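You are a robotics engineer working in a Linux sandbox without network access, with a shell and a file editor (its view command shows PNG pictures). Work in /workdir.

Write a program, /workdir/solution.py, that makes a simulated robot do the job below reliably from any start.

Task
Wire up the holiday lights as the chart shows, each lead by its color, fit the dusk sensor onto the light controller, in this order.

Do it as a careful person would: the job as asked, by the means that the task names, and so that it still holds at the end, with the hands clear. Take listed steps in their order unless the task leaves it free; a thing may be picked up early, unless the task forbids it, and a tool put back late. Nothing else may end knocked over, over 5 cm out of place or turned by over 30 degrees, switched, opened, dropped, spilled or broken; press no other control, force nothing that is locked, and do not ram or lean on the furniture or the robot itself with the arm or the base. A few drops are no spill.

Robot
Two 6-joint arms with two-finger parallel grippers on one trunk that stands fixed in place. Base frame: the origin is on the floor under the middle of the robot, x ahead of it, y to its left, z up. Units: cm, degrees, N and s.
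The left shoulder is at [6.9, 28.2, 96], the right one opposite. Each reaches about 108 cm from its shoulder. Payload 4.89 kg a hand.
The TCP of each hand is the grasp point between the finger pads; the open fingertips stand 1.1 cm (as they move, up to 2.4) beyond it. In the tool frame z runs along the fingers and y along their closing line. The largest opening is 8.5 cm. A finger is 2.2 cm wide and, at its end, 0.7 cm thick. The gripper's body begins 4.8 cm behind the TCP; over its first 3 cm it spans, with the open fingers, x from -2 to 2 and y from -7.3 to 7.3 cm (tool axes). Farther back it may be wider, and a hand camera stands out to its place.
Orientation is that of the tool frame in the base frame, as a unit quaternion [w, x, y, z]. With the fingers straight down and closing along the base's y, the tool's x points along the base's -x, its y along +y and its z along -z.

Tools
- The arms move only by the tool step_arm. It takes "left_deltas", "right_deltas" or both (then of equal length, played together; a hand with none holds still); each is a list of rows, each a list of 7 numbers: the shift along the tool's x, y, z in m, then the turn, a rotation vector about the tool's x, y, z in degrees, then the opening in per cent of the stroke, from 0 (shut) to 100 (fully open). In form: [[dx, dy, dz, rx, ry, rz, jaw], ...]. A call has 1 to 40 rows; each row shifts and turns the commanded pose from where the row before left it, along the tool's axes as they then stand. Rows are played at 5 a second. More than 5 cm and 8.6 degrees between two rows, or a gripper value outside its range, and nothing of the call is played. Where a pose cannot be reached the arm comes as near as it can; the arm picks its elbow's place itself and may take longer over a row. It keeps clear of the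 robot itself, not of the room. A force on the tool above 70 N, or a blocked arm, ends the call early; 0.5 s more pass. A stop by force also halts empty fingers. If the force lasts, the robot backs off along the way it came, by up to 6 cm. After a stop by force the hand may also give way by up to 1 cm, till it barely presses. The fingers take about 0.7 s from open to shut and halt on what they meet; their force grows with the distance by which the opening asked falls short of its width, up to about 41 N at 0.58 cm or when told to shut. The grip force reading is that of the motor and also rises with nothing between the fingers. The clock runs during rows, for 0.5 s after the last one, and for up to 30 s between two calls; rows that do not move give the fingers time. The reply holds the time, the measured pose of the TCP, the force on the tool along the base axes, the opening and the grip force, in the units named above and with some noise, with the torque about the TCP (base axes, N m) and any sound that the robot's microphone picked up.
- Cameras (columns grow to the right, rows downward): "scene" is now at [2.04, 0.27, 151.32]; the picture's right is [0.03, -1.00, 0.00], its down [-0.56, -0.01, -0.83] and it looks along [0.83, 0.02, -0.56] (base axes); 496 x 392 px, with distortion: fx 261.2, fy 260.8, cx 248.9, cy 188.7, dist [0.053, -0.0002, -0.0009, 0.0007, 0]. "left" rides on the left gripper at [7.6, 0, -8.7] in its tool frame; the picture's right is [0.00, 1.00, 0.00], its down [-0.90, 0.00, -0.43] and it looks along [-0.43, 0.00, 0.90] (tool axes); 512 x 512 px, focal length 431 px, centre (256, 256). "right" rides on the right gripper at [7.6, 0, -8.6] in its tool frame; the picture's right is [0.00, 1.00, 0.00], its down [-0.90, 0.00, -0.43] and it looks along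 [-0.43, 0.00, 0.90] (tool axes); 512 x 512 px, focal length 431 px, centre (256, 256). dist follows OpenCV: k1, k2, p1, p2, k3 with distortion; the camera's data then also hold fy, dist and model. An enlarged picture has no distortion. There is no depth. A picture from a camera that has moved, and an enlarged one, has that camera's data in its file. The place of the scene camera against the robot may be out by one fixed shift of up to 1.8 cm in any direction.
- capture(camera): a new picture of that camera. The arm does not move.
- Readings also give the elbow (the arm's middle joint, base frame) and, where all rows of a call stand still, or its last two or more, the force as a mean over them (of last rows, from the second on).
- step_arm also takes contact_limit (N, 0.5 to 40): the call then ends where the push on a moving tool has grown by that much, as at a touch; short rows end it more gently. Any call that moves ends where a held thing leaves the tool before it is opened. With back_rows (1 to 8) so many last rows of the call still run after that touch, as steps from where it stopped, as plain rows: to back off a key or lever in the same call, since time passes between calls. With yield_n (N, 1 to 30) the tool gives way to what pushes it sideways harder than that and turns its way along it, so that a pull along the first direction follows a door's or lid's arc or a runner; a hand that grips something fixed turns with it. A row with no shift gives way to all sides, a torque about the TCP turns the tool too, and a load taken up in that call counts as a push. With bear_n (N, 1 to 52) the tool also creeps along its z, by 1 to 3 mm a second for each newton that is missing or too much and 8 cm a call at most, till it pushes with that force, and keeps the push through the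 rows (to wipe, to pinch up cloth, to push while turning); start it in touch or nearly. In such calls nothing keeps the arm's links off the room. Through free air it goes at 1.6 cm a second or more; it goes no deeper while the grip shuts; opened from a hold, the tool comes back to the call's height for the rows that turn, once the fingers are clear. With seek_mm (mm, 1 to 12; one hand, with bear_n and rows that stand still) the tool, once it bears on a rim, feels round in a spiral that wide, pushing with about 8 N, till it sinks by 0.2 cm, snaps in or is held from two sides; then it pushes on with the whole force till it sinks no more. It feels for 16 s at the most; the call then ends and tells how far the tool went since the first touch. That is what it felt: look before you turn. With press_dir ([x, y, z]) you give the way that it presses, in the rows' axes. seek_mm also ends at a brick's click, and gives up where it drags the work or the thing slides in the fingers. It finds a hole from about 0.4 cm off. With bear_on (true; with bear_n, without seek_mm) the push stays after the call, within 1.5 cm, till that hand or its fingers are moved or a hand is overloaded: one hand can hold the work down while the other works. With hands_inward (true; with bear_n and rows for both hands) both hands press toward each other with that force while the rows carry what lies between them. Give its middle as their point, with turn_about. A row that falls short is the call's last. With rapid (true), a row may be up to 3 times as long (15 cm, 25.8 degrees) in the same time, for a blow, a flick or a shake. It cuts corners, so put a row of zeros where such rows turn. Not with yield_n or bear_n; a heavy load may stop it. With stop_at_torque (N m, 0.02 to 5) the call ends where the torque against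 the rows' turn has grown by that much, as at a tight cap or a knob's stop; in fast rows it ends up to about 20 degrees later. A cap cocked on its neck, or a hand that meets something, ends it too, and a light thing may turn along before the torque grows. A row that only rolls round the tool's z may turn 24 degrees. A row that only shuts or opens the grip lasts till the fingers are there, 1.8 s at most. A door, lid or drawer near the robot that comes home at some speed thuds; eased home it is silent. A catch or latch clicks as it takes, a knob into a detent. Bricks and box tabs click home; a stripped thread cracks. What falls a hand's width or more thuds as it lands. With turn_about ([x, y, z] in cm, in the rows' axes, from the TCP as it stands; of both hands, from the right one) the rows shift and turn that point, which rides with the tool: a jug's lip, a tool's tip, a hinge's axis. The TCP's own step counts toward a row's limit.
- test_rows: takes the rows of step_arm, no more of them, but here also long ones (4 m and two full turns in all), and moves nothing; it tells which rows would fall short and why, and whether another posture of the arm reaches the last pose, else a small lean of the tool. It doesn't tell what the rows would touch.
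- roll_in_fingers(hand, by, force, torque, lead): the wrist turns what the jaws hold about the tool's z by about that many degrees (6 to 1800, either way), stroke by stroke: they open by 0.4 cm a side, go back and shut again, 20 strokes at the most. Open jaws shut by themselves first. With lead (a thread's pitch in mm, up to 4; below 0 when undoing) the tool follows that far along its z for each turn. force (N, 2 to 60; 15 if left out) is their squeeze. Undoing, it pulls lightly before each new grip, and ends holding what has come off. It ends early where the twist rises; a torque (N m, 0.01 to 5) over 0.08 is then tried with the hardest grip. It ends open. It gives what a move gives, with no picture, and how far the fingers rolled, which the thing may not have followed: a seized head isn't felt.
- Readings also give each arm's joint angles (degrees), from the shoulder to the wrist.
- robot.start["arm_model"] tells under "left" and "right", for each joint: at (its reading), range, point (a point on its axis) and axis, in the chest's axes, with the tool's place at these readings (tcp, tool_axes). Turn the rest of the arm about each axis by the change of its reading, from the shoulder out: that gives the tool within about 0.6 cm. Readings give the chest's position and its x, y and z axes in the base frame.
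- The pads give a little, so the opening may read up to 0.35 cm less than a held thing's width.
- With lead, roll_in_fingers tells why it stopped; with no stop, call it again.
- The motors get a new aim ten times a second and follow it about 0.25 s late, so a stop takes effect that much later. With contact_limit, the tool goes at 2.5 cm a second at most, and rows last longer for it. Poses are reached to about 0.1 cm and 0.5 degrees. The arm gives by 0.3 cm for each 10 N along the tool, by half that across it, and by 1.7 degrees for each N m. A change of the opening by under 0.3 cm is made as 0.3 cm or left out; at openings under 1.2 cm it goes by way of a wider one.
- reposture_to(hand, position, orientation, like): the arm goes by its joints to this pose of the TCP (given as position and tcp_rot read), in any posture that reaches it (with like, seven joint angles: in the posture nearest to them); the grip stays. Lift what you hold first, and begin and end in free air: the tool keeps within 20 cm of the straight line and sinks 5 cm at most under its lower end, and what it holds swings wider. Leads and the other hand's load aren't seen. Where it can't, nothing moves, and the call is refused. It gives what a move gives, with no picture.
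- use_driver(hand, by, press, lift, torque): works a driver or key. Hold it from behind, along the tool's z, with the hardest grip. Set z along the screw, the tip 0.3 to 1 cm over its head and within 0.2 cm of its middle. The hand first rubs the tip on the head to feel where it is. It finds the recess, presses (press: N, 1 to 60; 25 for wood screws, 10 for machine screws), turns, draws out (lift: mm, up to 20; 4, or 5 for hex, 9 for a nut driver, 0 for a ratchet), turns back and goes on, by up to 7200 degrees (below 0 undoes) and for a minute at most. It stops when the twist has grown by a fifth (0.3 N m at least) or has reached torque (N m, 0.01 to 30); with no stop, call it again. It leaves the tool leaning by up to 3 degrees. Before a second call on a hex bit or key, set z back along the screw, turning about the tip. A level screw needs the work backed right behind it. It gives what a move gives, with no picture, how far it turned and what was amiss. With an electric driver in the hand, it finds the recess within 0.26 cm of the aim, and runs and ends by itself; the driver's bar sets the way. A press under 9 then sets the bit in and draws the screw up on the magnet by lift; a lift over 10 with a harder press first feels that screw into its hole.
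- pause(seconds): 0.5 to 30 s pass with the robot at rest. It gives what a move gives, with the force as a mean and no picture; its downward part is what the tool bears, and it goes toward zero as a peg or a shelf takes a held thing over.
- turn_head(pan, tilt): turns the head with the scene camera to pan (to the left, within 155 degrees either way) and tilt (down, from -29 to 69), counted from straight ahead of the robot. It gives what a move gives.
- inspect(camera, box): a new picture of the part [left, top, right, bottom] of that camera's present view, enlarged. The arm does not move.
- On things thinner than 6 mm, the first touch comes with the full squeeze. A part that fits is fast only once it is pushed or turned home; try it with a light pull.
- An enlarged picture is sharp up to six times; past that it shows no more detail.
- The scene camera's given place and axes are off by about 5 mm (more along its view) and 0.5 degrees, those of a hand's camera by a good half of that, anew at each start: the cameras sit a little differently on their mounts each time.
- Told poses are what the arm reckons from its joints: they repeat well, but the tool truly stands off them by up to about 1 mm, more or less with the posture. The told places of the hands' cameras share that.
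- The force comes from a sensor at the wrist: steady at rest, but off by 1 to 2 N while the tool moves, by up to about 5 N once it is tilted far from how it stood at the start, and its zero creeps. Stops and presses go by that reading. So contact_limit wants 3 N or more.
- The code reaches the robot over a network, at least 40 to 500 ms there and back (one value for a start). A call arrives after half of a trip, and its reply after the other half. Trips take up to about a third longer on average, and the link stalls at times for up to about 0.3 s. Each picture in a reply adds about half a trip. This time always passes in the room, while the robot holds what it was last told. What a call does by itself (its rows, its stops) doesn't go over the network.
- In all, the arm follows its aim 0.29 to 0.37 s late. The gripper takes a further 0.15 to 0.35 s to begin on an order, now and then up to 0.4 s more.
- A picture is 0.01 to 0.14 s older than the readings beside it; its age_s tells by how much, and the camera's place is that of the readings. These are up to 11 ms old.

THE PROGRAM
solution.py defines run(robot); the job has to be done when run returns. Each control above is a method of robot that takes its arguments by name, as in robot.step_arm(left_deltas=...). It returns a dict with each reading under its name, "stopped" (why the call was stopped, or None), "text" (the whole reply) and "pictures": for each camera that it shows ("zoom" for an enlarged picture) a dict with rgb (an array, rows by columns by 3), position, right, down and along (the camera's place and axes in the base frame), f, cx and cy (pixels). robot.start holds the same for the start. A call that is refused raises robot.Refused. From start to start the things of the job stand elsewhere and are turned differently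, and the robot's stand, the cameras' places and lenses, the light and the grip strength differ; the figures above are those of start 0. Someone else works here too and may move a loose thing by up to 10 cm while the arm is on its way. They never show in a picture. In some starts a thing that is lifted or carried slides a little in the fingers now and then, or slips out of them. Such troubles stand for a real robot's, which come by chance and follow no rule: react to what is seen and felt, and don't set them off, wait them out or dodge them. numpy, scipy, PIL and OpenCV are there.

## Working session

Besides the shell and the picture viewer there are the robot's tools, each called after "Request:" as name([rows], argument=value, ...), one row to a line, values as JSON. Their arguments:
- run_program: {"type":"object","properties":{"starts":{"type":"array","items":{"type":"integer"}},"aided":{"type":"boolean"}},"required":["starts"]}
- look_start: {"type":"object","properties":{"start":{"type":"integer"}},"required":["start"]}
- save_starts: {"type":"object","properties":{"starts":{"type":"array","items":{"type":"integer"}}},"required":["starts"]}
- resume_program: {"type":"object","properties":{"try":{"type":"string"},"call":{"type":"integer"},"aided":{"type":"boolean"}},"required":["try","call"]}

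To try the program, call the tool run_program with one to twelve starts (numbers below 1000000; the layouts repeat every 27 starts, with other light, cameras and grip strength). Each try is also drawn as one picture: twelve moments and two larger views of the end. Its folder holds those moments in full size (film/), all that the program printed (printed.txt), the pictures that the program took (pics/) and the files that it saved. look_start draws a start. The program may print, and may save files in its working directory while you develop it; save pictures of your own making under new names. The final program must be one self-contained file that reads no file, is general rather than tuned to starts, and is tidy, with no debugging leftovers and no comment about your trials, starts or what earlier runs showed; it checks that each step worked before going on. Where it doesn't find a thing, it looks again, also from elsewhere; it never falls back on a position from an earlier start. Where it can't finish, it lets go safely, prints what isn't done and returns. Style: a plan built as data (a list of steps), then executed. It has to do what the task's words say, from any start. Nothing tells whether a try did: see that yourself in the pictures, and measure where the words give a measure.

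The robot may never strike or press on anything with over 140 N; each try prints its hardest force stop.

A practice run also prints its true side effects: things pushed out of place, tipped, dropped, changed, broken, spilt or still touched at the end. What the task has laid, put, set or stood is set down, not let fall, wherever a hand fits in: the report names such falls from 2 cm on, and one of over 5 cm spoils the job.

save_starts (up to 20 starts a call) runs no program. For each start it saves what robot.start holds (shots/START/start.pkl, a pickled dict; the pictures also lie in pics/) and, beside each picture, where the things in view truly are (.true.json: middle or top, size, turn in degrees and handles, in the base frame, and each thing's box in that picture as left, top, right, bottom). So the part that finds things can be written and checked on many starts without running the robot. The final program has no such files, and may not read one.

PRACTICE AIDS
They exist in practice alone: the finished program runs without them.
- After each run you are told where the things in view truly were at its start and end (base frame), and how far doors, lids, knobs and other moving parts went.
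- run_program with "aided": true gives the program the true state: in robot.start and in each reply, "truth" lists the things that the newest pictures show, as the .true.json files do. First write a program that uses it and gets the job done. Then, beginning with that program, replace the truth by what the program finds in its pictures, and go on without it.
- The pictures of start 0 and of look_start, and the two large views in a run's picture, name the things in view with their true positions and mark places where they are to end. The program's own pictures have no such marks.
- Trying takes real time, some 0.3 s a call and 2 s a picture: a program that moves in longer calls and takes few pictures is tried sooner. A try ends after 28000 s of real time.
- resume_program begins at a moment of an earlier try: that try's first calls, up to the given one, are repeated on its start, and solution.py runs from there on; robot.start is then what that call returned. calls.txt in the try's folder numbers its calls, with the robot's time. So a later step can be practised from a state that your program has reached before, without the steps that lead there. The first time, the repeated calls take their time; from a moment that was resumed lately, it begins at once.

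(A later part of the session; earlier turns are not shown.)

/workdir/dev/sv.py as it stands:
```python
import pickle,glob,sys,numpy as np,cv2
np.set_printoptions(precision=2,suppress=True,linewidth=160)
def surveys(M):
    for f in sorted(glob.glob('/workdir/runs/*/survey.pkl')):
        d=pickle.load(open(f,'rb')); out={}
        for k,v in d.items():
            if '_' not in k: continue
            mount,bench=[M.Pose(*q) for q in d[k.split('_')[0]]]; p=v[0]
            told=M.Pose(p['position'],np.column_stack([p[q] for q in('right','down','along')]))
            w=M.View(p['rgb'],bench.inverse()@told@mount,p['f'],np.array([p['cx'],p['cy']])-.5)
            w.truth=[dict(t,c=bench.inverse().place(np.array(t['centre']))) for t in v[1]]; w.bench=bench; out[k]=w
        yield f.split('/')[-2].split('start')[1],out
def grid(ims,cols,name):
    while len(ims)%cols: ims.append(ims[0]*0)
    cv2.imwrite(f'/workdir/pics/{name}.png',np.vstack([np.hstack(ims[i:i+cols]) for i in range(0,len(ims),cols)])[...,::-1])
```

```bash
cd /workdir && cat src/f_job.py dev/hook.py dev/ed.py
```

```text
# --------------------------------------------------------------------------------------------- job

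class Job(Workcell):
    """The steps of the job. Each looks afresh, so that it can be tried again after a setback."""

    def __init__(self, robot):
        super().__init__(robot)
        self.runs = {}  # for each lead's colour, the two sockets that the chart gives it
        self.whereabouts = {}

    def calibrate(self, name):
        """Find the controller with a hand's camera, and measure both from several sides."""
        arm = next(arm for arm in self.arms if arm.name == name)
        for y in (5, -15, 25):
            if "controller" not in self.whereabouts:
                self.travel(arm, Pose([62, arm.side * y, 97], attitude(0, 30)))
                if found := find_outputs(self.look(arm)):
                    self.whereabouts["controller"] = found[1]
        if "controller" not in self.whereabouts:
            raise Setback("the controller is not seen")
        sightings = []
        for distance, heading, pitch, lean in CALIBRATION_VIEWS:
            middle = sightings[-1][2] if sightings else self.whereabouts.pop("controller")
            pose = looking_at(middle, distance, attitude(arm.side * heading, pitch, arm.side * lean))
            if arm.posture(pose)[0] < 1:
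                continue
            self.travel(arm, pose)
            view = self.look(arm)
            if found := find_outputs(view):
                sightings.append((view, *found))
            elif not sightings:
                break
        if len(sightings) < len(CALIBRATION_VIEWS) - 1:
            raise Setback("the controller's sockets are not seen from enough sides")
        arm.mount, arm.bench = fit_calibration(sightings)
        self.whereabouts["controller"] = arm.bench.place(OUTPUTS[1])

    def survey(self):
        """Find the lights and the table's edge, and note roughly where the leads lie."""
        self.housings, self.fittings = [CONTROLLER], list(CONTROLLER_FITTINGS)
        aims = [([-6, y, 0], 44, 0, 12) for y in (28, 0, -28)] + [([0, y, 4], 34, 0, 25) for y in range(-50, 51, 20)]
        views, lights = [], {}
        for view in self.looks(aims):
            views.append(view)
            lights = find_lights(view) | lights
            if len(views) >= 3 and len(lights) == len(LIGHTS):
                break
        else:
            raise Setback("not all lights are seen")
        self.sockets |= lights
        self.edge = np.median([find_edge(view) for view in views[:3]]) + 0.4
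        for light, socket in lights.items():
            self.housings.append(LIGHT_BASE.shifted(socket[1] * Y))
            self.fittings += [box.shifted(socket[1] * Y) for box in [LIGHT_FLANGE, *ornament(light)]]
        views = [replace(view, solids=self.solids, edge=self.edge) for view in views]
        for colour in LEAD_COLOURS:
            points = lead_points(views, [colour])
            self.whereabouts[colour] = np.median(points, 0) if len(points) else np.zeros(3)

    def measure_socket(self, light):
        """Place a light's socket exactly, from straight ahead."""
        for view in self.looks((self.sockets[light], distance, 0, pitch) for distance, pitch in ((22, 25), (28, 35))):
            if light in (found := find_lights(view)):
                self.sockets[light] = np.array([0, found[light][1], SOCKET_HEIGHT])
                return
        raise Setback(f"the {light}'s socket is not seen")

    def study_chart(self):
        """Find where the chart stands and read its rows."""
        self.chart = None
        aims = [([29, y, 19], 52, heading, 35) for y in (0, -10, 10) for heading in (0, -15, 15)]
        for view in self.looks(aims):
            if (chart := find_chart(replace(view, solids=self.housings))) and (rows := read_chart(view, chart)):
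                self.chart = chart
                self.runs = {colour: (f"output {k}", light) for k, (colour, light) in enumerate(rows, 1)}
                return
        raise Setback("the chart can't be read")

    def clear_the_lane(self):
        """If the sensor lies where cables will be drawn, put it aside."""
        views = list(self.looks(([-4, y, 0], 44, 0, 8) for y in (-36, -8)))
        for sensor in self.find(Sensor, "blue", views)[:1]:
            self.whereabouts["blue"] = sensor.pose.p
            if sensor.pose.p[0] < 0 or gap_between([sensor.pose.p], lead_points(views, LEAD_COLOURS)) < 5:
                self.set_aside(sensor)

    def set_aside(self, sensor):
        """Put the sensor beyond the last light: upright, or else lying so that the next grasp can right it."""
        ideal = np.array([6, min(socket[1] for socket in self.sockets.values()) - 18, 0])
        spots = self.bare_spots(list(self.looks([(ideal - 8 * X, 44, 0, 8)])), LEAD_COLOURS, ideal, 4.0)[:3]
        for rest, heading, choices in ((0, 0, 12), (1, 180, 3), (1, 180, 12)):
            goals = [pose for spot in spots for pose in sensor.restings(spot, heading, rest)[:choices]]
            if self.choose(sensor, goals):
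                break
        self.lay_down(*self.take(sensor, goals))
        self.whereabouts["blue"] = ideal

    def tethers(self, colour):
        """The sockets that a lead is plugged into."""
        return [self.sockets[socket] for socket in self.wired if self.wired[socket] == colour]

    def loose_plugs(self, colour):
        """The loose plugs of a lead that a hand can get at, and the views that were taken to find them."""
        plugs, views = self.search(Plug, colour, self.whereabouts[colour], 2 - len(self.tethers(colour)))
        if plugs:
            self.whereabouts[colour] = np.mean([plug.pose.p for plug in plugs], 0)
        return [plug for plug in plugs if self.choose(plug, [plug.pose])], views

    def draw_out(self, colour):
        """Draw a lead sideways by its outer plug till it lies free of the others, so that it can't hook them."""
        rest = other_leads(colour)
        for _ in range(2):
            plugs, views = self.loose_plugs(colour)
            own, others = lead_points(views, [colour]), np.vstack([lead_points(views, rest), OUTPUTS[1:2]])
            if not plugs or not len(own) or len(plugs) == 2 and gap_between(own, others) > 2.5:
                return
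            middle = (own[:, 1].min() + own[:, 1].max()) / 2
            side = np.sign(middle - np.mean(others[:, 1]))
            ideal = np.array([LANE - 2, side * min(np.max(side * others[:, 1]) + 6 + LEAD_LENGTH, WORK_WIDTH), 0])
            if side * (ideal[1] - middle) < LEAD_LENGTH / 2 + 3:
                return
            plug = max(plugs, key=lambda plug: side * plug.pose.p[1])
            spots = self.bare_spots(views + list(self.looks([(np.clip(ideal, -58, 58), 44, 0, 8)])), rest, ideal, 3.0)
            arm, goal = self.take(plug, [pose for spot in spots[:10] for pose in plug.restings(spot, 75 * side)[:7]])
            self.lay_down(arm, goal)
            self.whereabouts[colour] = goal.p - side * LEAD_LENGTH / 2 * Y

    def relay(self, plug, seat):
        """Move a plug that no one grasp can bring to its seat to a place on the table from where one can."""
        between_arms = self.arms[0].bench.local(np.zeros(3))[1]
        ideal = np.array([LANE - 4, np.clip(seat.p[1], between_arms - 10, between_arms + 10), 0])
        views = list(self.looks([(ideal, 46, 0, 8)]))
        spots = [spot for spot in self.bare_spots(views, other_leads(plug.colour), ideal, plug.opening / 2 + 1.2)
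                 if all(8 < np.linalg.norm(spot - tether) < LEAD_LENGTH - 10 for tether in self.tethers(plug.colour))]
        heading = 60 * np.sign(ideal[1] - plug.pose.p[1])
        arm, goal = self.take(plug, [pose for spot in spots[:60] for pose in plug.restings(spot, heading)],
                              acceptable=lambda pose: self.choose(replace(plug, pose=pose), [seat], firm=True))
        self.whereabouts[plug.colour] = goal.p
        self.lay_down(arm, goal)

    def connect(self, colour, socket):
        """Push the nearest loose plug of a lead into a socket."""
        seat = Pose(self.sockets[socket] - PLUG_HALF[0] * X)
        for _ in range(3):
            plugs, _ = self.loose_plugs(colour)
            if not plugs:
                raise Awkward(f"no {colour} plug lies within reach")
            plug = min(plugs, key=lambda plug: np.linalg.norm(plug.pose.p - seat.p))
            if self.choose(plug, [seat], firm=True):
                break
            self.relay(plug, seat)
        else:
            raise Setback(f"no arm brings the {colour} plug to {socket}")
        arm, _ = self.take(plug, [seat], firm=True)
        if not any(self.push_home(arm) for _ in self.entries(arm, seat)):
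            raise Setback(f"the {colour} plug did not go home")
        self.wired[socket] = colour
        self.release(arm)

    def check_wiring(self):
        """Look at every socket, and connect again what has come out."""
        for socket, colour in sorted(self.wired.items(), key=lambda item: -self.sockets[item[0]][1]):
            if any(is_empty(view, self.sockets[socket]) for view in self.looks([(self.sockets[socket], 28, 0, 22)])):
                del self.wired[socket]
                self.whereabouts[colour] = self.sockets[socket]
        for colour, run in self.runs.items():
            for socket in run:
                if socket not in self.wired:
                    self.connect(colour, socket)

    def fit_sensor(self):
        """Press the sensor onto its post, and look that it sits there."""
        seats = [Pose(POST_SEAT + SENSOR_HALF * Z, turn(Z, spin)) for spin in sorted(range(-165, 181, 15), key=abs)]
        for _ in range(5):
            sensors, _ = self.search(Sensor, "blue", self.whereabouts.get("blue", POST_SEAT - 20 * Y))
            if not sensors:
                raise Setback("the sensor is not seen")
            self.whereabouts["blue"] = sensors[0].pose.p
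            if sensors[0].level < POST_SEAT[2] and self.choose(sensors[0], seats, firm=True):
                break
            self.set_aside(sensors[0])
        else:
            raise Setback("no arm brings the sensor to its post")
        arm, seat = self.take(sensors[0], seats, firm=True)
        if not any(True for _ in self.entries(arm, seat)):
            raise Setback("the sensor did not go onto its post")
        self.whereabouts["blue"] = seat.p
        fast = self.push_home(arm)
        self.release(arm)
        if not (fast or self.press_down(arm, seat.p + SENSOR_HALF * Z)):
            raise Setback("the sensor did not snap on")
        if not any(np.linalg.norm(seen.pose.p - seat.p) < 1.5 for seen in self.look_closer(Sensor("blue", seat))):
            raise Setback("the sensor is not on its post")


# -------------------------------------------------------------------------------------------- plan

@dataclass
class Step:
    title: str
    action: Callable
    arguments: tuple = ()
    tries: int = 3


PREPARATION = [
    *(Step(f"calibrate the {name} hand", Job.calibrate, (name,)) for name in ("left", "right")),
    Step("survey the bench", Job.survey),
    *(Step(f"measure the {light}'s socket", Job.measure_socket, (light,)) for light in ("star", "cane", "tree")),
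    Step("read the chart", Job.study_chart),
    Step("put the sensor out of the way", Job.clear_the_lane, tries=5),
]


def plan_from_chart(job):
    """The leads one by one, those that cross the fewest others first, and then the sensor."""
    runs = job.runs
    spans = {colour: sorted(job.sockets[socket][1] for socket in run) for colour, run in runs.items()}

    def awkwardness(colour):
        low, high = spans[colour]
        return sum(a < high and low < b for a, b in spans.values()), high - low

    plan = []
    for colour in sorted(runs, key=awkwardness):
        plan.append(Step(f"draw the {colour} lead free", Job.draw_out, (colour,), 6))
        plan += [Step(f"plug the {colour} lead into {socket}", Job.connect, (colour, socket), 8) for socket in runs[colour]]
    return plan + [Step("check the wiring", Job.check_wiring), Step("fit the dusk sensor", Job.fit_sensor, tries=8)]


def execute(job, plan):
    """Carry out steps in their order; gives those that are left undone."""
    for done, step in enumerate(plan):
        for _ in range(step.tries):
            try:
                step.action(job, *step.arguments)
                break
            except Setback as setback:
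                print(f"{step.title}: {setback}")
                with suppress(Setback):
                    job.let_go()
        else:
            return plan[done:]
    return []


def run(robot):
    job = Job(robot)
    undone = execute(job, PREPARATION) or execute(job, plan_from_chart(job))
    for arm in job.arms:
        with suppress(Setback):
            job.retire(arm)
    print("Not done: " + "; ".join(step.title for step in undone) if undone else "Done.")


# ---- dev hooks
import pickle as _pk, time as _tm
np.set_printoptions(precision=2, suppress=True, linewidth=200)
_LOG = open('log.txt', 'w'); _J = []; _N = [0]
def _log(*a):
    _print(f"[{_J[0].link.readings['time_s']:.0f}]" if _J else '', *a, file=_LOG, flush=True)
def _ps(p): return f"{p.p} hd{bearing(-p.R[:,0]):.0f} tilt{np.degrees(np.arccos(np.clip(-p.R[2,2],-1,1))):.0f}"
def _ts(t): return f"{t} {t.pose.p} hd{bearing(t.pose.R[:,0]):.0f} up{t.pose.R[2,2]:.0f} mis{t.misfit:.2f}"
def _wrap(cls, name, before=None, after=None):
    f = getattr(cls, name)
    def g(self, *a, **k):
        if before: before(self, *a, **k)
        r = f(self, *a, **k)
        if after: after(self, r, *a, **k)
        return r
    setattr(cls, name, g)
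_wrap(Job, '__init__', after=lambda s, r, *a: _J.append(s))
def _after_call(s, r, tool, **k):
    if tool == 'step_arm':
        arm = next(a for a in _J[0].arms if a.name + '_deltas' in k)
        _log('    .', arm.name[0], len(k[arm.name + '_deltas']), _ps(arm.pose), 'F', arm.force.round(1), 'w', arm.width, r.get('heard') or '', ('STOP ' + r['stopped'][:170]) if r['stopped'] else '')
    elif r.get('heard'): _log('    . heard', r['heard'])
_wrap(Link, 'call', after=_after_call)
def _truth(arm):
    return [dict(t, c=arm.bench.local(np.array(t['centre']))) for t in (arm.link.readings.get('truth') or []) if 'centre' in t]
def _after_look(s, v, arm):
    _N[0] += 1; _log('  look', _N[0], arm.name)
    _pk.dump(dict(rgb=v.rgb, p=v.pose.p, R=v.pose.R, f=v.f, centre=v.centre, fingers=v.fingers, solids=[b.corners(.25) for b in v.solids], edge=v.edge, truth=_truth(arm), tool=(arm.pose.p, arm.pose.R), width=arm.width, load=arm.load and (arm.load.colour, arm.load.pose.p, arm.load.pose.R)), open(f'v{_N[0]:03d}.pkl', 'wb'))
_wrap(Workcell, 'look', after=_after_look)
def _after_find(s, r, kind, colour, views):
    for t in r:
        T = [q for q in _truth(s.arms[0]) if ('plug' in q['name'] or 'sensor' in q['name']) and np.linalg.norm(q['c'] - t.pose.p) < 2]
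        _log('   found', _ts(t), *[f"| true {q['c']} hd{(q['yaw']+270)%360-180:.0f} tilt{q['tilt']}" for q in T[:1]])
_wrap(Workcell, 'find', after=_after_find)
_wrap(Workcell, 'take', before=lambda s, t, *a, **k: _log(' take', _ts(t)), after=lambda s, r, *a, **k: _log(' took', r[0].name, 'hold', r[0].load.pose.p, 'goal', r[1].p, round(bearing(r[1].R[:, 0]))))
def _before_push(s, arm, seat, *a):
    _log(' push', seat.p)
    if 'truth' in s.link.readings:
        s.look(arm); e = arm.pose.place(arm.load.pose.p)
        _log('   INHAND', *[f"{q['name']} err {q['c']-e} tilt{q['tilt']} yaw{q['yaw']}" for q in _truth(arm) if np.linalg.norm(q['c'] - e) < 2.5])
def _after_carry(s, r, arm, tool):
    if tool.p[2] > 8 or abs(tool.place(arm.load.pose.p)[2] - 3.8) < 0.05: _before_push(s, arm, tool @ arm.load.pose)
_wrap(Workcell, 'carry', after=_after_carry)
_wrap(Workcell, 'push_home', after=lambda s, r, arm: _log(' push_home', r, s.link.heard, (arm.force - arm.tare).round(1)))
_wrap(Workcell, 'press_down', after=lambda s, r, *a: _log(' press_down', r))
_wrap(Workcell, 'let_go', before=lambda s: _log(' let_go'))
_wrap(Setback, '__init__', before=lambda s, *a: _log('SETBACK', *a))
_ip = is_empty
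def is_empty(v, s):
    r = _ip(v, s)
    if r: _log('NOT PLUGGED', s)
    return r
_ex = execute
def execute(job, plan):
    def wrapped(step):
        def f(*a):
            _log('STEP', step.title, f'cpu{_tm.process_time():.0f}'); return step.action(*a)
        return replace(step, action=f)
    return _ex(job, [wrapped(s) for s in plan])

_print = print
def print(*a):
    if str(a[0]).startswith(('Done', 'Not done')): _print(str(a[0])[:80])
    else: _log('PRINT', *a)
_run = run
def run(robot):
    try: _run(robot)
    except Exception as e:
        import traceback; _log('CRASH', traceback.format_exc()); _print('CRASH', repr(e)[:100])
def sub(p, a, b):
    p='/workdir/src/'+p; s=open(p).read(); assert s.count(a)==1,(p,s.count(a),a[:60]); open(p,'w').write(s.replace(a,b))
def between(p, a, z, b):
    p='/workdir/src/'+p; s=open(p).read(); assert s.count(a)==1,(p,s.count(a),a); i=s.index(a); j=s.index(z,i+1) if z else len(s); open(p,'w').write(s[:i]+b+s[j:])
A,B,C,D,E,F='a_base.py b_vision.py c_things.py d_arm.py e_cell.py f_job.py'.split()
```

```bash
cd /workdir && ls runs | tail -15; ls runs/019_1015 | head -20; grep -n "STOP" runs/019_1015/log.txt | cut -c1-260 | head -60
```

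```text
018_start5
018_start7
018_start8
018_start9
019_start1013
019_start1014
019_start1015
019_start1016
019_start1018
019_start1019
019_start1020
019_start1021
019_start1023
019_start1024
019_start1025ls: cannot access 'runs/019_1015': No such file or directory
grep: runs/019_1015/log.txt: No such file or directory
```

```bash
cd /workdir && python dev/sum.py 019 | cut -c1-300; cat runs/019_1023/printed.txt | head; grep -n "fit the dusk" runs/019_1023/log.txt | head -2
```

```text
019_start1013 ^ok1 ^ok1 ^^ok1 ^ok1 ^^ok1 ^ok1 ^ok1
019_start1014 ^ok1 ^ok1 ^^ok1 ^ok1 ^^ok1 ^ok1 ^ok1
019_start1015 ^^ok1 ^ok1 ^^ok1 ^ok1 ^^ok2 ^ok1 ^ok1
019_start1016 ^ok1 ^ok1 ^^ok1 ^ok1 ^^ok1 ^ok1 ^ok1
019_start1018 ^^^ok1 ^ok1 ^^ok1 ^ok1 ^ok1 ^ok1 ^ok1
019_start1019 ^ok1 ^ok1 ^^ok1 ^ok1 ^^ok1 ^ok1 ^ok1
019_start1020 ^ok1 ^ok1 ^^ok1 ^ok1 ^^ok1 ^ok2 ^ok1
019_start1021 ^^ok1 ^ok1 ^^
  !420 v38 red output 1: the fingers did not get hold of the red plug; + + + + + + +
019_start1023 ^^ok1 ^ok1 ^^ok1 ^ok1 ^^ok1 ^ok1 ^NO1 
  !728 v51 fit dusk sensor: there is no clear way for the arm; 
  !764 v54 fit dusk sensor: the blue sensor is held back; + + + + + +
019_start1024 ^^^ok1 ^ok1 ^^ok1 ^ok1 ^^ok1 ^ok1 ^ok1
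019_start1025 ^ok1 ^ok1 ^^ok1 ^ok1 ^^ok1 ^ok1 ^ok1cat: runs/019_1023/printed.txt: No such file or directory
grep: runs/019_1023/log.txt: No such file or directory
```

```bash
cd /workdir && ls runs/019_start1015 | grep -v pkl; cat runs/019_start1015/printed.txt; grep -n "STOP" runs/019_start1015/log.txt | cut -c1-280 | head -40
```

```text
calls.txt
film
film.png
log.txt
pics
printed.txt
solution.py
Done.
97:[165]     . l 26 [-2.23  0.02  5.78] hd-0 tilt15 F [-0.6 -0.4 -1.6] w 1.4 snap STOP stopped in row 25 (left hand): the force on the tool changed by as much as was asked; the commanded pose now lies on the row's line, as far along as the tool got
124:[237]     . r 26 [ -2.09 -23.     5.81] hd-0 tilt14 F [-2.   0.2  0. ] w 1.4 snap STOP stopped in row 24 (right hand): the force on the tool changed by as much as was asked; the commanded pose now lies on the row's line, as far along as the tool got
179:[343]     . l 26 [-2.2   6.03  5.84] hd-0 tilt15 F [-1.6  0.7 -0.2] w 1.4 snap STOP stopped in row 24 (left hand): the force on the tool changed by as much as was asked; the commanded pose now lies on the row's line, as far along as the tool got
204:[388]     . l 26 [-2.17 33.49  5.79] hd-0 tilt14 F [-0.8  1.7 -0.8] w 1.4 snap STOP stopped in row 23 (left hand): the force on the tool changed by as much as was asked; the commanded pose now lies on the row's line, as far along as the tool got
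261:[506]     . r 26 [-2.39 -6.02  5.73] hd0 tilt14 F [ 0.6  0.3 -2.4] w 1.4  STOP stopped in row 21 (right hand): the force on the tool changed by as much as was asked; the commanded pose now lies on the row's line, as far along as the tool got
275:[526]     . r 2 [-1.77 -6.03  5.71] hd1 tilt13 F [-2.1 -0.   2.8] w 1.4  STOP stopped in row 2 (right hand): the force on the tool passed its limit at 75 N (the readings are from after the stop); the commanded pose is now the measured one
299:[592]     . r 25 [-2.97 20.52  5.91] hd0 tilt24 F [ 0.  -0.2 -0.7] w 1.4  STOP stopped in row 21 (right hand): the force on the tool changed by as much as was asked; the commanded pose now lies on the row's line, as far along as the tool got
344:[691]     . r 3 [ 6.66 -7.1  10.17] hd2 tilt15 F [1.2 0.9 0.7] w 3.36  STOP stopped in row 3 (right hand): it sank and bears again, or is held from two sides; the commanded pose is now the measured one
```

```bash
cd /workdir && n=$(grep -n "STEP fit the dusk" runs/019_start1023/log.txt | head -1 | cut -d: -f1); sed -n "$n,+75p" runs/019_start1023/log.txt | cut -c1-220
```

```text
[642] STEP fit the dusk sensor cpu20
[648]     . l 20 [-38.12  45.    32.87] hd-0 tilt10 F [-0.1  0.4  0.5] w 8.51  
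[651]     . r 11 [ -1.54 -40.96  29.21] hd-0 tilt8 F [-0.4  0.9 -1.1] w 8.51  
[651]   look 50 right
[651]    found blue sensor [  6.67 -42.08   1.4 ] hd-4 up1 mis0.04
[651]  take blue sensor [  6.67 -42.08   1.4 ] hd-4 up1 mis0.04
[654]     . r 4 [ -1.55 -40.98  29.2 ] hd-0 tilt8 F [-0.5  0.8 -0.8] w 4.6  
[656]     . r 7 [  3.13 -42.01   9.14] hd0 tilt25 F [ 0.6  2.1 -0.3] w 4.6  
[656]   look 51 right
[656]    found blue sensor [  6.51 -42.07   1.4 ] hd-5 up1 mis0.04
[660]     . r 3 [  5.03 -42.03   4.78] hd-1 tilt25 F [ 0.5  2.1 -0.5] w 4.6  
[664]     . r 13 [  5.99 -42.1    2.81] hd-1 tilt25 F [ 0.2  2.2 -1.1] w 4.6  
[666]     . r 4 [  5.99 -42.1    2.82] hd-1 tilt25 F [ 0.3  2.  -0.8] w 3.38  
[670]     . r 3 [  3.96 -41.97   7.22] hd-1 tilt25 F [ 0.4  1.8 -1.1] w 3.38  
[670]  took right hold [0.13 0.   1.5 ] goal [ 7.  -7.   8.6] 0
[693]     . r 31 [ 6.48 -7.08 13.1 ] hd4 tilt25 F [ 0.5  3.2 -0.5] w 3.38  
[693]  push [ 7.  -7.  11.8]
[695]     . r 5 [ 6.48 -7.08 12.01] hd4 tilt25 F [ 0.1  2.2 -0.9] w 3.38  
[697]     . r 6 [ 6.48 -6.97 11.51] hd4 tilt25 F [ 0.7  1.9 -1.1] w 3.38  
[700]     . r 3 [ 6.43 -7.   10.2 ] hd4 tilt26 F [0.5 1.9 0.8] w 3.38  STOP stopped in row 3 (right hand): it sank and bears again, or is held from two sides; the commanded pose is now the measured one
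[704]     . r 2 [ 6.43 -6.99 10.2 ] hd4 tilt26 F [0.3 1.6 3.8] w 3.38  
[705]     . r 2 [ 6.43 -6.98 10.19] hd4 tilt26 F [-0.4  1.4  8.5] w 3.38  
[707]     . r 2 [ 6.43 -6.98 10.18] hd4 tilt26 F [-1.8  0.7 12.5] w 3.38  
[708]     . r 2 [ 6.43 -6.98 10.18] hd4 tilt26 F [-3.  -0.  16.8] w 3.38  
[710]     . r 2 [ 6.43 -6.98 10.17] hd4 tilt26 F [-4.4 -0.6 21.3] w 3.38  
[711]     . r 2 [ 6.42 -6.98 10.16] hd4 tilt27 F [-4.9 -1.  25.8] w 3.38  
[712]     . r 2 [ 6.48 -6.97  9.95] hd3 tilt27 F [-3.6 -0.6 26.7] w 3.38  
[714]     . r 2 [ 6.51 -6.97  9.59] hd3 tilt27 F [-4.  -0.8 26.9] w 3.34  
[715]     . r 2 [ 6.54 -6.97  9.38] hd3 tilt27 F [-2.2 -0.3 27. ] w 3.34  
[717]     . r 2 [ 6.54 -6.97  9.36] hd3 tilt27 F [-3.6 -1.  30.9] w 3.34  
[718]     . r 2 [ 6.55 -6.97  9.23] hd3 tilt27 F [-4.1 -2.  33.4] w 3.34  
[718]  push_home False  [-4.2 -4.2 34.3]
[721]     . r 9 [ 6.48 -6.98  9.3 ] hd4 tilt26 F [2.  1.1 2.2] w 3.34  
[723]     . r 4 [ 6.46 -6.98  9.16] hd4 tilt26 F [ 0.6  2.  -0.2] w 4.64  
[726]     . r 9 [ 3.4  -7.16 15.52] hd4 tilt26 F [ 0.7  1.8 -1. ] w 4.64  
[728]     . r 4 [ 3.4  -7.16 15.52] hd4 tilt26 F [ 0.3  2.  -0.8] w 0.0  
[728] SETBACK there is no clear way for the arm
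[728] PRINT fit the dusk sensor: there is no clear way for the arm
[728]  let_go
[731]     . r 4 [ 3.4  -7.16 15.52] hd4 tilt26 F [ 0.4  2.  -0.9] w 2.89  
[731] STEP fit the dusk sensor cpu20
[733]     . r 5 [-5.41 -7.04 26.67] hd-0 tilt16 F [-0.   1.9 -0.7] w 2.89  
[736]     . r 4 [-5.4  -7.05 26.66] hd-0 tilt16 F [ 0.1  2.1 -0.7] w 8.51  
[736]   look 52 right
[736]    found blue sensor [ 7.04 -7.    8.6 ] hd3 up1 mis0.11
[741]     . r 16 [-37.92 -55.02  32.97] hd0 tilt11 F [0.1 1.4 0. ] w 8.51  
[745]     . l 17 [ 1.8  -2.66 22.24] hd-40 tilt13 F [-0.1  0.8  0.7] w 8.51  
[745]   look 53 left
[745]    found blue sensor [ 7.01 -7.01  8.6 ] hd2 up1 mis0.07
[745]  take blue sensor [ 7.01 -7.01  8.6 ] hd2 up1 mis0.07
[748]     . l 4 [ 1.8  -2.64 22.23] hd-40 tilt13 F [0.3 1.  0.9] w 4.64  
[751]     . l 7 [ 3.54 -6.99 16.34] hd0 tilt25 F [-0.4  1.5  0.9] w 4.64  
[751]   look 54 left
[751]    found blue sensor [ 7.03 -7.02  8.6 ] hd-1 up1 mis0.07
[755]     . l 3 [ 5.44 -6.91 11.92] hd-2 tilt25 F [-0.4  1.5  0.8] w 4.64  
[759]     . l 13 [ 6.52 -6.95 10.07] hd-3 tilt25 F [-0.7  1.5  0.9] w 4.64  
[761]     . l 4 [ 6.52 -6.95 10.09] hd-3 tilt25 F [-0.3  1.3  1.4] w 3.38  
[762]     . l 3 [ 6.47 -6.96 10.41] hd-3 tilt25 F [-0.1  1.4  0.6] w 3.38  STOP stopped in row 1 (left hand): the force on the tool changed by as much as was asked; the commanded pose now lies on the row's line, as far a
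[764] SETBACK the blue sensor is held back
[764] PRINT fit the dusk sensor: the blue sensor is held back
[764]  let_go
[767]     . l 4 [ 6.43 -7.   14.46] hd-2 tilt25 F [-0.1  1.6 -0.2] w 3.38  
[767]  push [ 7.03 -7.02 13.  ]
[770]     . l 2 [ 6.54 -7.01 11.34] hd-2 tilt25 F [-0.2  1.5  1. ] w 3.38  
[772]     . l 8 [ 6.53 -6.99 10.12] hd-2 tilt25 F [-0.3  1.6  2.1] w 3.38  
[775]     . l 4 [ 6.53 -7.01 10.01] hd-2 tilt25 F [-0.1  1.5  1.1] w 4.6  
[777]     . l 9 [ 3.58 -6.93 16.45] hd-2 tilt25 F [-0.5  1.4  0.1] w 4.6  
[777] STEP fit the dusk sensor cpu22
[780]     . l 5 [-5.44 -7.   26.71] hd-0 tilt16 F [-0.2  0.9  0.2] w 4.6  
[782]     . l 4 [-5.43 -6.96 26.75] hd-0 tilt16 F [-0.1  1.2  0.4] w 8.51  
[782]   look 55 left
[782]    found blue sensor [ 7.06 -7.04  8.6 ] hd-4 up1 mis0.12
[785]     . l 6 [ 1.85 -2.61 22.12] hd-40 tilt13 F [-0.1  0.4  1.3] w 8.51  
[785]   look 56 left
[785]    found blue sensor [ 7.04 -7.06  8.6 ] hd-2 up1 mis0.06
[785]  take blue sensor [ 7.04 -7.06  8.6 ] hd-2 up1 mis0.06
```

```bash
cd /workdir && sed -n 245,282p runs/019_start1015/log.txt | cut -c1-200; grep -n -B3 -A22 "push \[" runs/019_start1020/log.txt | grep -v "^--" | awk '/ push \[/{c++} c==6' | cut -c1-200 | head -40
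```

```text
[464]    found black plug [-12.82 -65.9    0.7 ] hd-75 up1 mis0.04
[464]  take black plug [ -7.17 -27.95   0.7 ] hd52 up1 mis0.04
[468]     . r 4 [-21.56 -46.89  29.17] hd-0 tilt8 F [-0.3  0.1  0.2] w 2.92  
[471]     . r 9 [ -8.85 -30.07   9.36] hd52 tilt15 F [-0.3  0.8 -0.5] w 2.92  
[471]   look 41 right
[471]    found black plug [ -7.17 -27.9    0.7 ] hd52 up1 mis0.07
[475]     . r 3 [ -8.03 -28.99   4.85] hd52 tilt15 F [-0.   0.9 -0.3] w 2.92  
[479]     . r 13 [ -7.61 -28.5    2.6 ] hd52 tilt15 F [-1.4  1.  -0.3] w 2.92  
[481]     . r 4 [ -7.61 -28.51   2.62] hd52 tilt15 F [-0.7 -0.  -0.5] w 1.4  
[484]     . r 3 [ -8.42 -29.5    7.04] hd52 tilt15 F [-0.5  0.4 -1. ] w 1.4  
[484]  took right hold [-0.22  0.    2.05] goal [-1.4 -6.   3.8] 0
[486]     . r 3 [-11.01 -29.45   7.05] hd52 tilt15 F [-0.   1.  -0.1] w 1.4  
[496]     . r 13 [-11.09  -6.04   6.96] hd0 tilt15 F [ 0.2 -0.2 -0.7] w 1.4  
[500]     . r 5 [-5.11 -5.97  5.75] hd0 tilt15 F [ 0.2  0.4 -0.8] w 1.4  
[500]  push [-4.4 -6.   3.8]
[502]     . r 5 [-3.96 -6.07  5.78] hd-0 tilt15 F [-0.8 -0.1  0.4] w 1.4  
[506]     . r 26 [-2.39 -6.02  5.73] hd0 tilt14 F [ 0.6  0.3 -2.4] w 1.4  STOP stopped in row 21 (right hand): the force on the tool changed by as much as was asked; the commanded pose now lies on the
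[510]     . r 2 [-2.4  -6.02  5.71] hd0 tilt15 F [-8.7 -4.2 -0.9] w 1.4  
[511]     . r 2 [-2.38 -6.02  5.73] hd0 tilt14 F [-17.9  -5.4   0.5] w 1.4  
[512]     . r 2 [-2.31 -5.99  5.74] hd0 tilt14 F [-24.4  -7.    4. ] w 1.4  
[513]     . r 2 [-2.2  -6.    5.76] hd0 tilt14 F [-32.1  -8.1   5.8] w 1.4  
[514]     . r 2 [-2.19 -6.    5.77] hd0 tilt13 F [-39.1  -7.1   6.9] w 1.4  
[516]     . r 2 [-2.17 -5.99  5.78] hd0 tilt13 F [-48.7  -8.5   8.6] w 1.4  
[517]     . r 2 [-2.11 -5.97  5.77] hd0 tilt13 F [-49.9  -8.3   9.1] w 1.4  
[518]     . r 2 [-2.07 -5.96  5.76] hd0 tilt13 F [-50.2  -8.4   9.4] w 1.4  
[520]     . r 2 [-2.06 -5.96  5.77] hd0 tilt13 F [-50.8  -8.4   8.2] w 1.4  
[521]     . r 2 [-1.99 -5.98  5.74] hd0 tilt13 F [-51.5  -8.4   7.8] w 1.4  
[522]     . r 2 [-1.99 -5.98  5.74] hd0 tilt13 F [-51.6  -8.5   7.8] w 1.4  
[523]     . r 2 [-1.9  -5.98  5.75] hd0 tilt13 F [-52.2  -8.3   7.9] w 1.4  
[524]     . r 2 [-1.82 -6.    5.76] hd0 tilt13 F [-51.8  -8.2   7.7] w 1.4 snap 
[526]     . r 2 [-1.77 -6.03  5.71] hd1 tilt13 F [-2.1 -0.   2.8] w 1.4  STOP stopped in row 2 (right hand): the force on the tool passed its limit at 75 N (the readings are from after the stop); the 
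[528]  push_home True snap [-0.9 -0.3  2.5]
[530]     . r 4 [-1.79 -6.03  5.62] hd1 tilt13 F [-0.4 -1.6  0.2] w 2.92  
[532]     . r 8 [-3.34 -5.98 12.41] hd1 tilt13 F [ 0.5  0.2 -0.7] w 2.88  
[532] STEP plug the black lead into cane cpu17
[536]     . r 13 [-21.51 -46.87  29.26] hd0 tilt8 F [-0.   0.3  0. ] w 2.88  
[538]     . r 4 [-21.5  -46.86  29.26] hd0 tilt8 F [-0.3  0.2 -0.2] w 8.52  
[538]   look 42 right
283:[555]  push [-4.4  20.49  3.8 ]
284-[557]     . l 6 [-4.12 20.43  5.8 ] hd0 tilt15 F [ 0.1 -0.5  0.1] w 1.4  
285-[561]     . l 26 [-3.02 20.48  5.92] hd-0 tilt15 F [-2.2  0.5  1.7] w 1.4  STOP stopped in row 17 (left hand): the force on the tool changed by as much as was asked; the commanded pose now lies on
286-[565]     . l 5 [-3.95 20.45  5.81] hd-0 tilt15 F [ 0.  -0.2 -0.1] w 1.4  
287-[566]     . l 2 [-4.09 20.53  6.12] hd0 tilt15 F [ 0.  -0.5 -0.3] w 1.4  
288-[571]     . l 26 [-2.61 20.5   6.04] hd-0 tilt14 F [-0.5 -0.  -1.8] w 1.4  STOP stopped in row 21 (left hand): the force on the tool changed by as much as was asked; the commanded pose now lies on
289-[574]     . l 2 [-2.61 20.52  6.05] hd-0 tilt14 F [-10.5   2.    1.3] w 1.4  
290-[576]     . l 2 [-2.59 20.51  6.07] hd-0 tilt14 F [-19.3   3.1   3.4] w 1.4  
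291-[577]     . l 2 [-2.19 20.54  6.08] hd-0 tilt14 F [-17.1   2.2   2.3] w 1.4 snap 
292-[578]     . l 2 [-2.21 20.53  6.05] hd-0 tilt15 F [-7.5  1.4  0.1] w 1.4  
293-[580]     . l 2 [-2.22 20.52  6.04] hd-0 tilt15 F [-1.2  2.1 -1. ] w 1.4  
294-[581]     . l 2 [-2.23 20.52  6.03] hd-0 tilt15 F [ 1.5  2.5 -1.7] w 1.4  
295-[582]     . l 2 [-2.23 20.52  6.03] hd-0 tilt15 F [ 1.6  2.6 -1.5] w 1.4  
296-[584]     . l 2 [-2.24 20.51  6.06] hd-0 tilt15 F [ 5.2  0.3 -2.2] w 1.4  
297-[584]  push_home True snap [ 5.2  0.8 -1.9]
298-[585]     . l 2 [-2.23 20.5   6.08] hd-0 tilt15 F [-0.8  2.3 -0.6] w 1.4  
299-[587]     . l 4 [-2.22 20.38  6.02] hd-0 tilt15 F [ 0.   0.  -0.3] w 2.89  
300-[590]     . l 8 [-4.07 20.49 12.77] hd-0 tilt15 F [ 0.7 -0.5 -0.5] w 2.89  
301-[590] STEP check the wiring cpu19
302-[592]     . l 5 [-10.27  33.47  17.49] hd-0 tilt22 F [-0.2 -1.1 -0.1] w 2.89  
303-[594]     . l 4 [-10.27  33.49  17.48] hd-0 tilt22 F [ 0.2 -0.8 -0.2] w 8.52  
304-[594]   look 43 left
305-[597]     . l 5 [-10.31  20.47  17.51] hd-0 tilt22 F [-0.   0.2  0. ] w 8.52  
328-[631]     . r 3 [  3.25 -34.13   7.23] hd-1 tilt15 F [0.1 1.7 0.6] w 3.35  
329-[631]  took right hold [ 0.17 -0.    1.47] goal [ 7.  -7.   8.6] 0
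330-[652]     . r 27 [ 6.75 -6.91 13.32] hd-1 tilt15 F [-0.4  1.   1.1] w 3.35  
```

```bash
cd /workdir && cat dev/sum.py; cat dev/show.py; cat dev/fake.py | head -60; cat dev/ld.py
```

```text
import re,sys,glob
for d in sorted(sum((glob.glob('/workdir/runs/'+a+'*') for a in sys.argv[1:] if a[0]!='-'),[])):
    out=[];step='';pk=0;prev=None
    for l in open(d+'/log.txt'):
        t=l.split(']')[0][1:]
        if 'STEP' in l: step=' '.join(w for w in l.split()[2:-1] if w not in('the','lead','into','plug'))
        elif 'SETBACK' in l or 'CRASH' in l or 'NOT PLUGGED' in l:
            m=l.split('] ',1)[1].strip().replace('SETBACK ','')
            out.append('+' if prev==(step,m) else f'\n  !{t} v{lk} {step}: {m};'); prev=(step,m)
        elif '  look ' in l: lk=l.split()[2]
        elif ' take ' in l: lk0=int(lk)
        elif ' push ' in l: pk=0
        elif 'INHAND' in l:
            m=re.search(r'err \[(.*?)\] tilt(\d+)',l)
            if m and ('-v' in sys.argv or max(abs(float(x)) for x in m[1].split())>0.25): out.append('['+','.join(m[1].split())+f' t{m[2]}]')
        elif 'STOP' in l: pk+=1
        elif 'push_home' in l: out.append(f"{'ok' if 'True' in l else 'NO'}{pk}"+('(pop)' if 'pop' in l else '')); prev=None
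        elif 'press_down' in l: out.append('press'+l.split()[-1])
        elif ' took ' in l: out.append('^' if int(lk)-lk0==1 else f'(re{lk})^')
        elif ' tug' in l: out.append('TUG')
    print(d.split('/')[-1],' '.join(out).replace('^ ','^'))
import sys; sys.path.insert(0,'/workdir/dev')
from ld import *
import os
if os.path.exists('/workdir/pics/a.png'): os.remove('/workdir/pics/a.png')
cols,size=int(sys.argv[1]),int(sys.argv[2]); ims=[]
for a in sys.argv[3:]:
    r,ns=a.split(':'); r=r.replace('_','_start')
    for n in ns.split(','):
        v=V(r,int(n.rstrip('mg'))); im=masks(v) if 'm' in n else v.rgb.copy()
        if 'g' in n:
            for y in range(-80,81,5):
                for u in (-25,-10,5): cv2.circle(im,tuple(v.project([u,y,0]).astype(int)),3 if y%25==0 else 1,(0,255,0),-1)
        ims.append(tag(im,a.split(':')[0]+':'+n,size))
grid(ims,cols,'a')
from ld import *
class R:
    start={}
    class Refused(Exception): pass
def cell(x0,y0,chart):
    j=Job(R); j.housings,j.fittings=[CONTROLLER],list(CONTROLLER_FITTINGS); j.edge=-25.3
    for n,y in (('star',-23),('cane',20.5),('tree',33.5)):
        j.sockets[n]=np.array([0,y,3.8]); j.housings.append(LIGHT_BASE.shifted(y*Y)); j.fittings+=[b.shifted(y*Y) for b in [LIGHT_FLANGE,*ornament(n)]]
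    j.chart=Pose([chart[0],chart[1],13.55],turn(Z,chart[2])@turn(Y,29.5))
    for a in j.arms: a.bench=Pose([x0,y0,73])
    return j
import sys,glob,types; sys.path.insert(0,'/workdir/dev')
from sv import *
M=types.ModuleType('M'); sys.modules['M']=M
exec(compile(''.join(open(f).read() for f in sorted(glob.glob('/workdir/src/*.py'))),'/workdir/solution.py','exec'),M.__dict__)
from M import *
def tobox(c):
    E=np.array([c[4]-c[0],c[2]-c[0],c[1]-c[0]]); return Box(Pose(c.mean(0),unit(E).T),np.linalg.norm(E,axis=1)/2-.25)
def V(run,n):
    d=pickle.load(open(f'/workdir/runs/{run}/v{n:03d}.pkl','rb'))
    v=View(d['rgb'],Pose(d['p'],d['R']),d['f'],d['centre'],d['fingers'],[tobox(c) for c in d['solids']],d['edge']); v.truth=d['truth']; v.d=d; return v
def masks(v):
    im=v.rgb//2
    for n,c in dict(red=(255,0,0),white=(255,255,255),black=(0,255,255),blue=(0,0,255)).items(): im[v.colours[n]]=c
    im[~v.table]=im[~v.table]//3+np.uint8([50,0,50]); return im
def tag(im,t,size=None):
    im=np.ascontiguousarray(im[::-1,::-1])
    if size: im=cv2.resize(im,(size,size),interpolation=cv2.INTER_AREA)
    cv2.putText(im,t,(4,14),0,.5,(255,255,0),1); return im
```

```bash
cd /workdir && grep -v '    \. ' runs/019_start1021/log.txt | cut -c1-160 | sed -n 20,125p; n=$(grep -n "look 38" runs/019_start1021/log.txt | head -1 | cut -d: -f1); sed -n "$n,+16p" runs/019_start1021/log.txt | cut -c1-150
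```

```text
[59] STEP measure the cane's socket cpu2
[63]   look 16 left
[63] STEP measure the tree's socket cpu2
[66]   look 17 left
[66] STEP read the chart cpu2
[70]   look 18 left
[70] STEP put the sensor out of the way cpu2
[78]   look 19 right
[81]   look 20 right
[81]    found blue sensor [  3.27 -38.95   1.4 ] hd-7 up1 mis0.06
[81] STEP draw the white lead free cpu2
[89]   look 21 left
[89]    found white plug [-7.99 32.37  0.7 ] hd-1 up1 mis0.04
[89]    found white plug [-9.15 12.38  0.7 ] hd-5 up1 mis0.06
[94]   look 22 left
[94]  take white plug [-7.99 32.37  0.7 ] hd-1 up1 mis0.04
[100]   look 23 left
[100]    found white plug [-7.95 32.32  0.7 ] hd-2 up1 mis0.06
[114]  took left hold [-0.24  0.    2.19] goal [-12.9  60.    0.7] 75
[144]   look 24 left
[144]    found white plug [-12.92  59.93   0.7 ] hd73 up1 mis0.04
[144]    found white plug [-9.87 21.54  0.7 ] hd-60 up1 mis0.05
[144] STEP plug the white lead into output 2 cpu5
[148]   look 25 left
[148]    found white plug [-12.89  59.95   0.7 ] hd72 up1 mis0.04
[148]    found white plug [-9.86 21.55  0.7 ] hd-60 up1 mis0.05
[148]  take white plug [-9.86 21.55  0.7 ] hd-60 up1 mis0.05
[155]   look 26 left
[155]    found white plug [-9.9  21.44  0.7 ] hd-61 up1 mis0.06
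[168]  took left hold [-0.3   0.    2.16] goal [-1.4  0.   3.8] 0
[183]  push [-4.4  0.   3.8]
[197]  push_home True snap [ 4.6  2.3 -2.8]
[204] STEP plug the white lead into star cpu6
[210]   look 27 left
[210]    found white plug [-13.89  28.21   0.7 ] hd59 up1 mis0.04
[210]  take white plug [-13.89  28.21   0.7 ] hd59 up1 mis0.04
[217]   look 28 left
[217]    found white plug [-13.85  28.2    0.7 ] hd60 up1 mis0.05
[231]  took left hold [-0.28 -0.    2.12] goal [ -1.4  -23.01   3.8 ] 0
[255]  push [ -4.4  -23.01   3.8 ]
[275]  push_home True snap [ 3.6  2.3 -0.4]
[282] STEP draw the red lead free cpu7
[288]   look 29 left
[288]    found red plug [-15.51  13.54   0.7 ] hd35 up1 mis0.04
[288]    found red plug [-5.65 -3.71  0.7 ] hd29 up1 mis0.28
[292]   look 30 left
[292]    found red plug [-5.53 -3.69  0.7 ] hd30 up1 mis0.17
[295]   look 31 left
[295]    found red plug [-5.51 -3.68  0.7 ] hd30 up1 mis0.20
[301]   look 32 left
[301]  take red plug [-15.51  13.54   0.7 ] hd35 up1 mis0.04
[308]   look 33 left
[308]    found red plug [-15.5   13.46   0.7 ] hd35 up1 mis0.05
[321]  took left hold [-0.27  0.    2.07] goal [-12.9  46.    0.7] 75
[352]   look 34 left
[352]    found red plug [-12.67  44.57   0.7 ] hd74 up1 mis0.04
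[352]    found red plug [-5.55  9.31  0.7 ] hd-26 up1 mis0.10
[357]   look 35 left
[357]  take red plug [-12.67  44.57   0.7 ] hd74 up1 mis0.04
[364]   look 36 left
[364]    found red plug [-12.66  44.51   0.7 ] hd75 up1 mis0.05
[378]  took left hold [-0.29  0.    2.13] goal [-12.9  60.    0.7] 75
[396] STEP plug the red lead into output 1 cpu12
[402]   look 37 left
[402]    found red plug [-12.76  59.51   0.7 ] hd76 up1 mis0.04
[402]    found red plug [-7.73 21.46  0.7 ] hd-48 up1 mis0.07
[402]  take red plug [-7.73 21.46  0.7 ] hd-48 up1 mis0.07
[409]   look 38 left
[409]    found red plug [-7.71 21.3   0.7 ] hd-48 up1 mis0.06
[420] SETBACK the fingers did not get hold of the red plug
[420] PRINT plug the red lead into output 1: the fingers did not get hold of the red plug
[420]  let_go
[423] STEP plug the red lead into output 1 cpu14
[429]   look 39 left
[429]    found red plug [-12.66  59.25   0.7 ] hd74 up1 mis0.04
[429]    found red plug [-7.63 21.38  0.7 ] hd-46 up1 mis0.08
[429]  take red plug [-7.63 21.38  0.7 ] hd-46 up1 mis0.08
[436]   look 40 left
[436]    found red plug [-7.61 21.23  0.7 ] hd-46 up1 mis0.06
[446] SETBACK the fingers did not get hold of the red plug
[446] PRINT plug the red lead into output 1: the fingers did not get hold of the red plug
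[446]  let_go
[449] STEP plug the red lead into output 1 cpu15
[454]   look 41 left
[454]    found red plug [-12.67  59.14   0.7 ] hd74 up1 mis0.04
[454]    found red plug [-7.6 21.4  0.7] hd-45 up1 mis0.06
[454]  take red plug [-7.6 21.4  0.7] hd-45 up1 mis0.06
[461]   look 42 left
[461]    found red plug [-7.56 21.21  0.7 ] hd-45 up1 mis0.05
[471] SETBACK the fingers did not get hold of the red plug
[471] PRINT plug the red lead into output 1: the fingers did not get hold of the red plug
[471]  let_go
[474] STEP plug the red lead into output 1 cpu17
[480]   look 43 left
[480]    found red plug [-12.63  59.01   0.7 ] hd74 up1 mis0.04
[480]    found red plug [-7.55 21.42  0.7 ] hd-44 up1 mis0.06
[480]  take red plug [-7.55 21.42  0.7 ] hd-44 up1 mis0.06
[487]   look 44 left
[487]    found red plug [-7.48 21.22  0.7 ] hd-45 up1 mis0.05
[498] SETBACK the fingers did not get hold of the red plug
[498] PRINT plug the red lead into output 1: the fingers did not get hold of the red plug
[498]  let_go
[500] STEP plug the red lead into output 1 cpu18
[506]   look 45 left
[506]    found red plug [-12.62  58.9    0.7 ] hd73 up1 mis0.04
[506]    found red plug [-7.49 21.44  0.7 ] hd-44 up1 mis0.07
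[409]   look 38 left
[409]    found red plug [-7.71 21.3   0.7 ] hd-48 up1 mis0.06
[414]     . l 3 [-8.63 22.31  4.86] hd-48 tilt15 F [-0.   0.3  0.4] w 2.88  
[416]     . l 13 [-8.42 22.12  3.95] hd-48 tilt15 F [-0.2  0.4  0.5] w 2.88  STOP stopped in row 8 (left hand): the force on the tool changed by as mu
[420]     . l 2 [-8.42 22.14  3.98] hd-48 tilt15 F [-0.1  0.4  0.7] w 2.88  
[420] SETBACK the fingers did not get hold of the red plug
[420] PRINT plug the red lead into output 1: the fingers did not get hold of the red plug
[420]  let_go
[423]     . l 9 [-9.67 23.54 10.8 ] hd-48 tilt15 F [ 0.2 -0.2 -0.4] w 2.88  
[423] STEP plug the red lead into output 1 cpu14
[426]     . l 8 [-21.72  40.47  29.13] hd0 tilt8 F [ 0.1 -0.3 -0.1] w 2.88  
[429]     . l 4 [-21.71  40.44  29.12] hd0 tilt8 F [ 0.4  0.  -0.1] w 8.51  
[429]   look 39 left
[429]    found red plug [-12.66  59.25   0.7 ] hd74 up1 mis0.04
[429]    found red plug [-7.63 21.38  0.7 ] hd-46 up1 mis0.08
[429]  take red plug [-7.63 21.38  0.7 ] hd-46 up1 mis0.08
[433]     . l 4 [-21.71  40.45  29.12] hd0 tilt8 F [0.1 0.2 0.1] w 2.88  
```

```bash
cd /workdir && python dev/show.py 3 512 019_1021:30,31,33,35,37,38
```

```text
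(no output)
```

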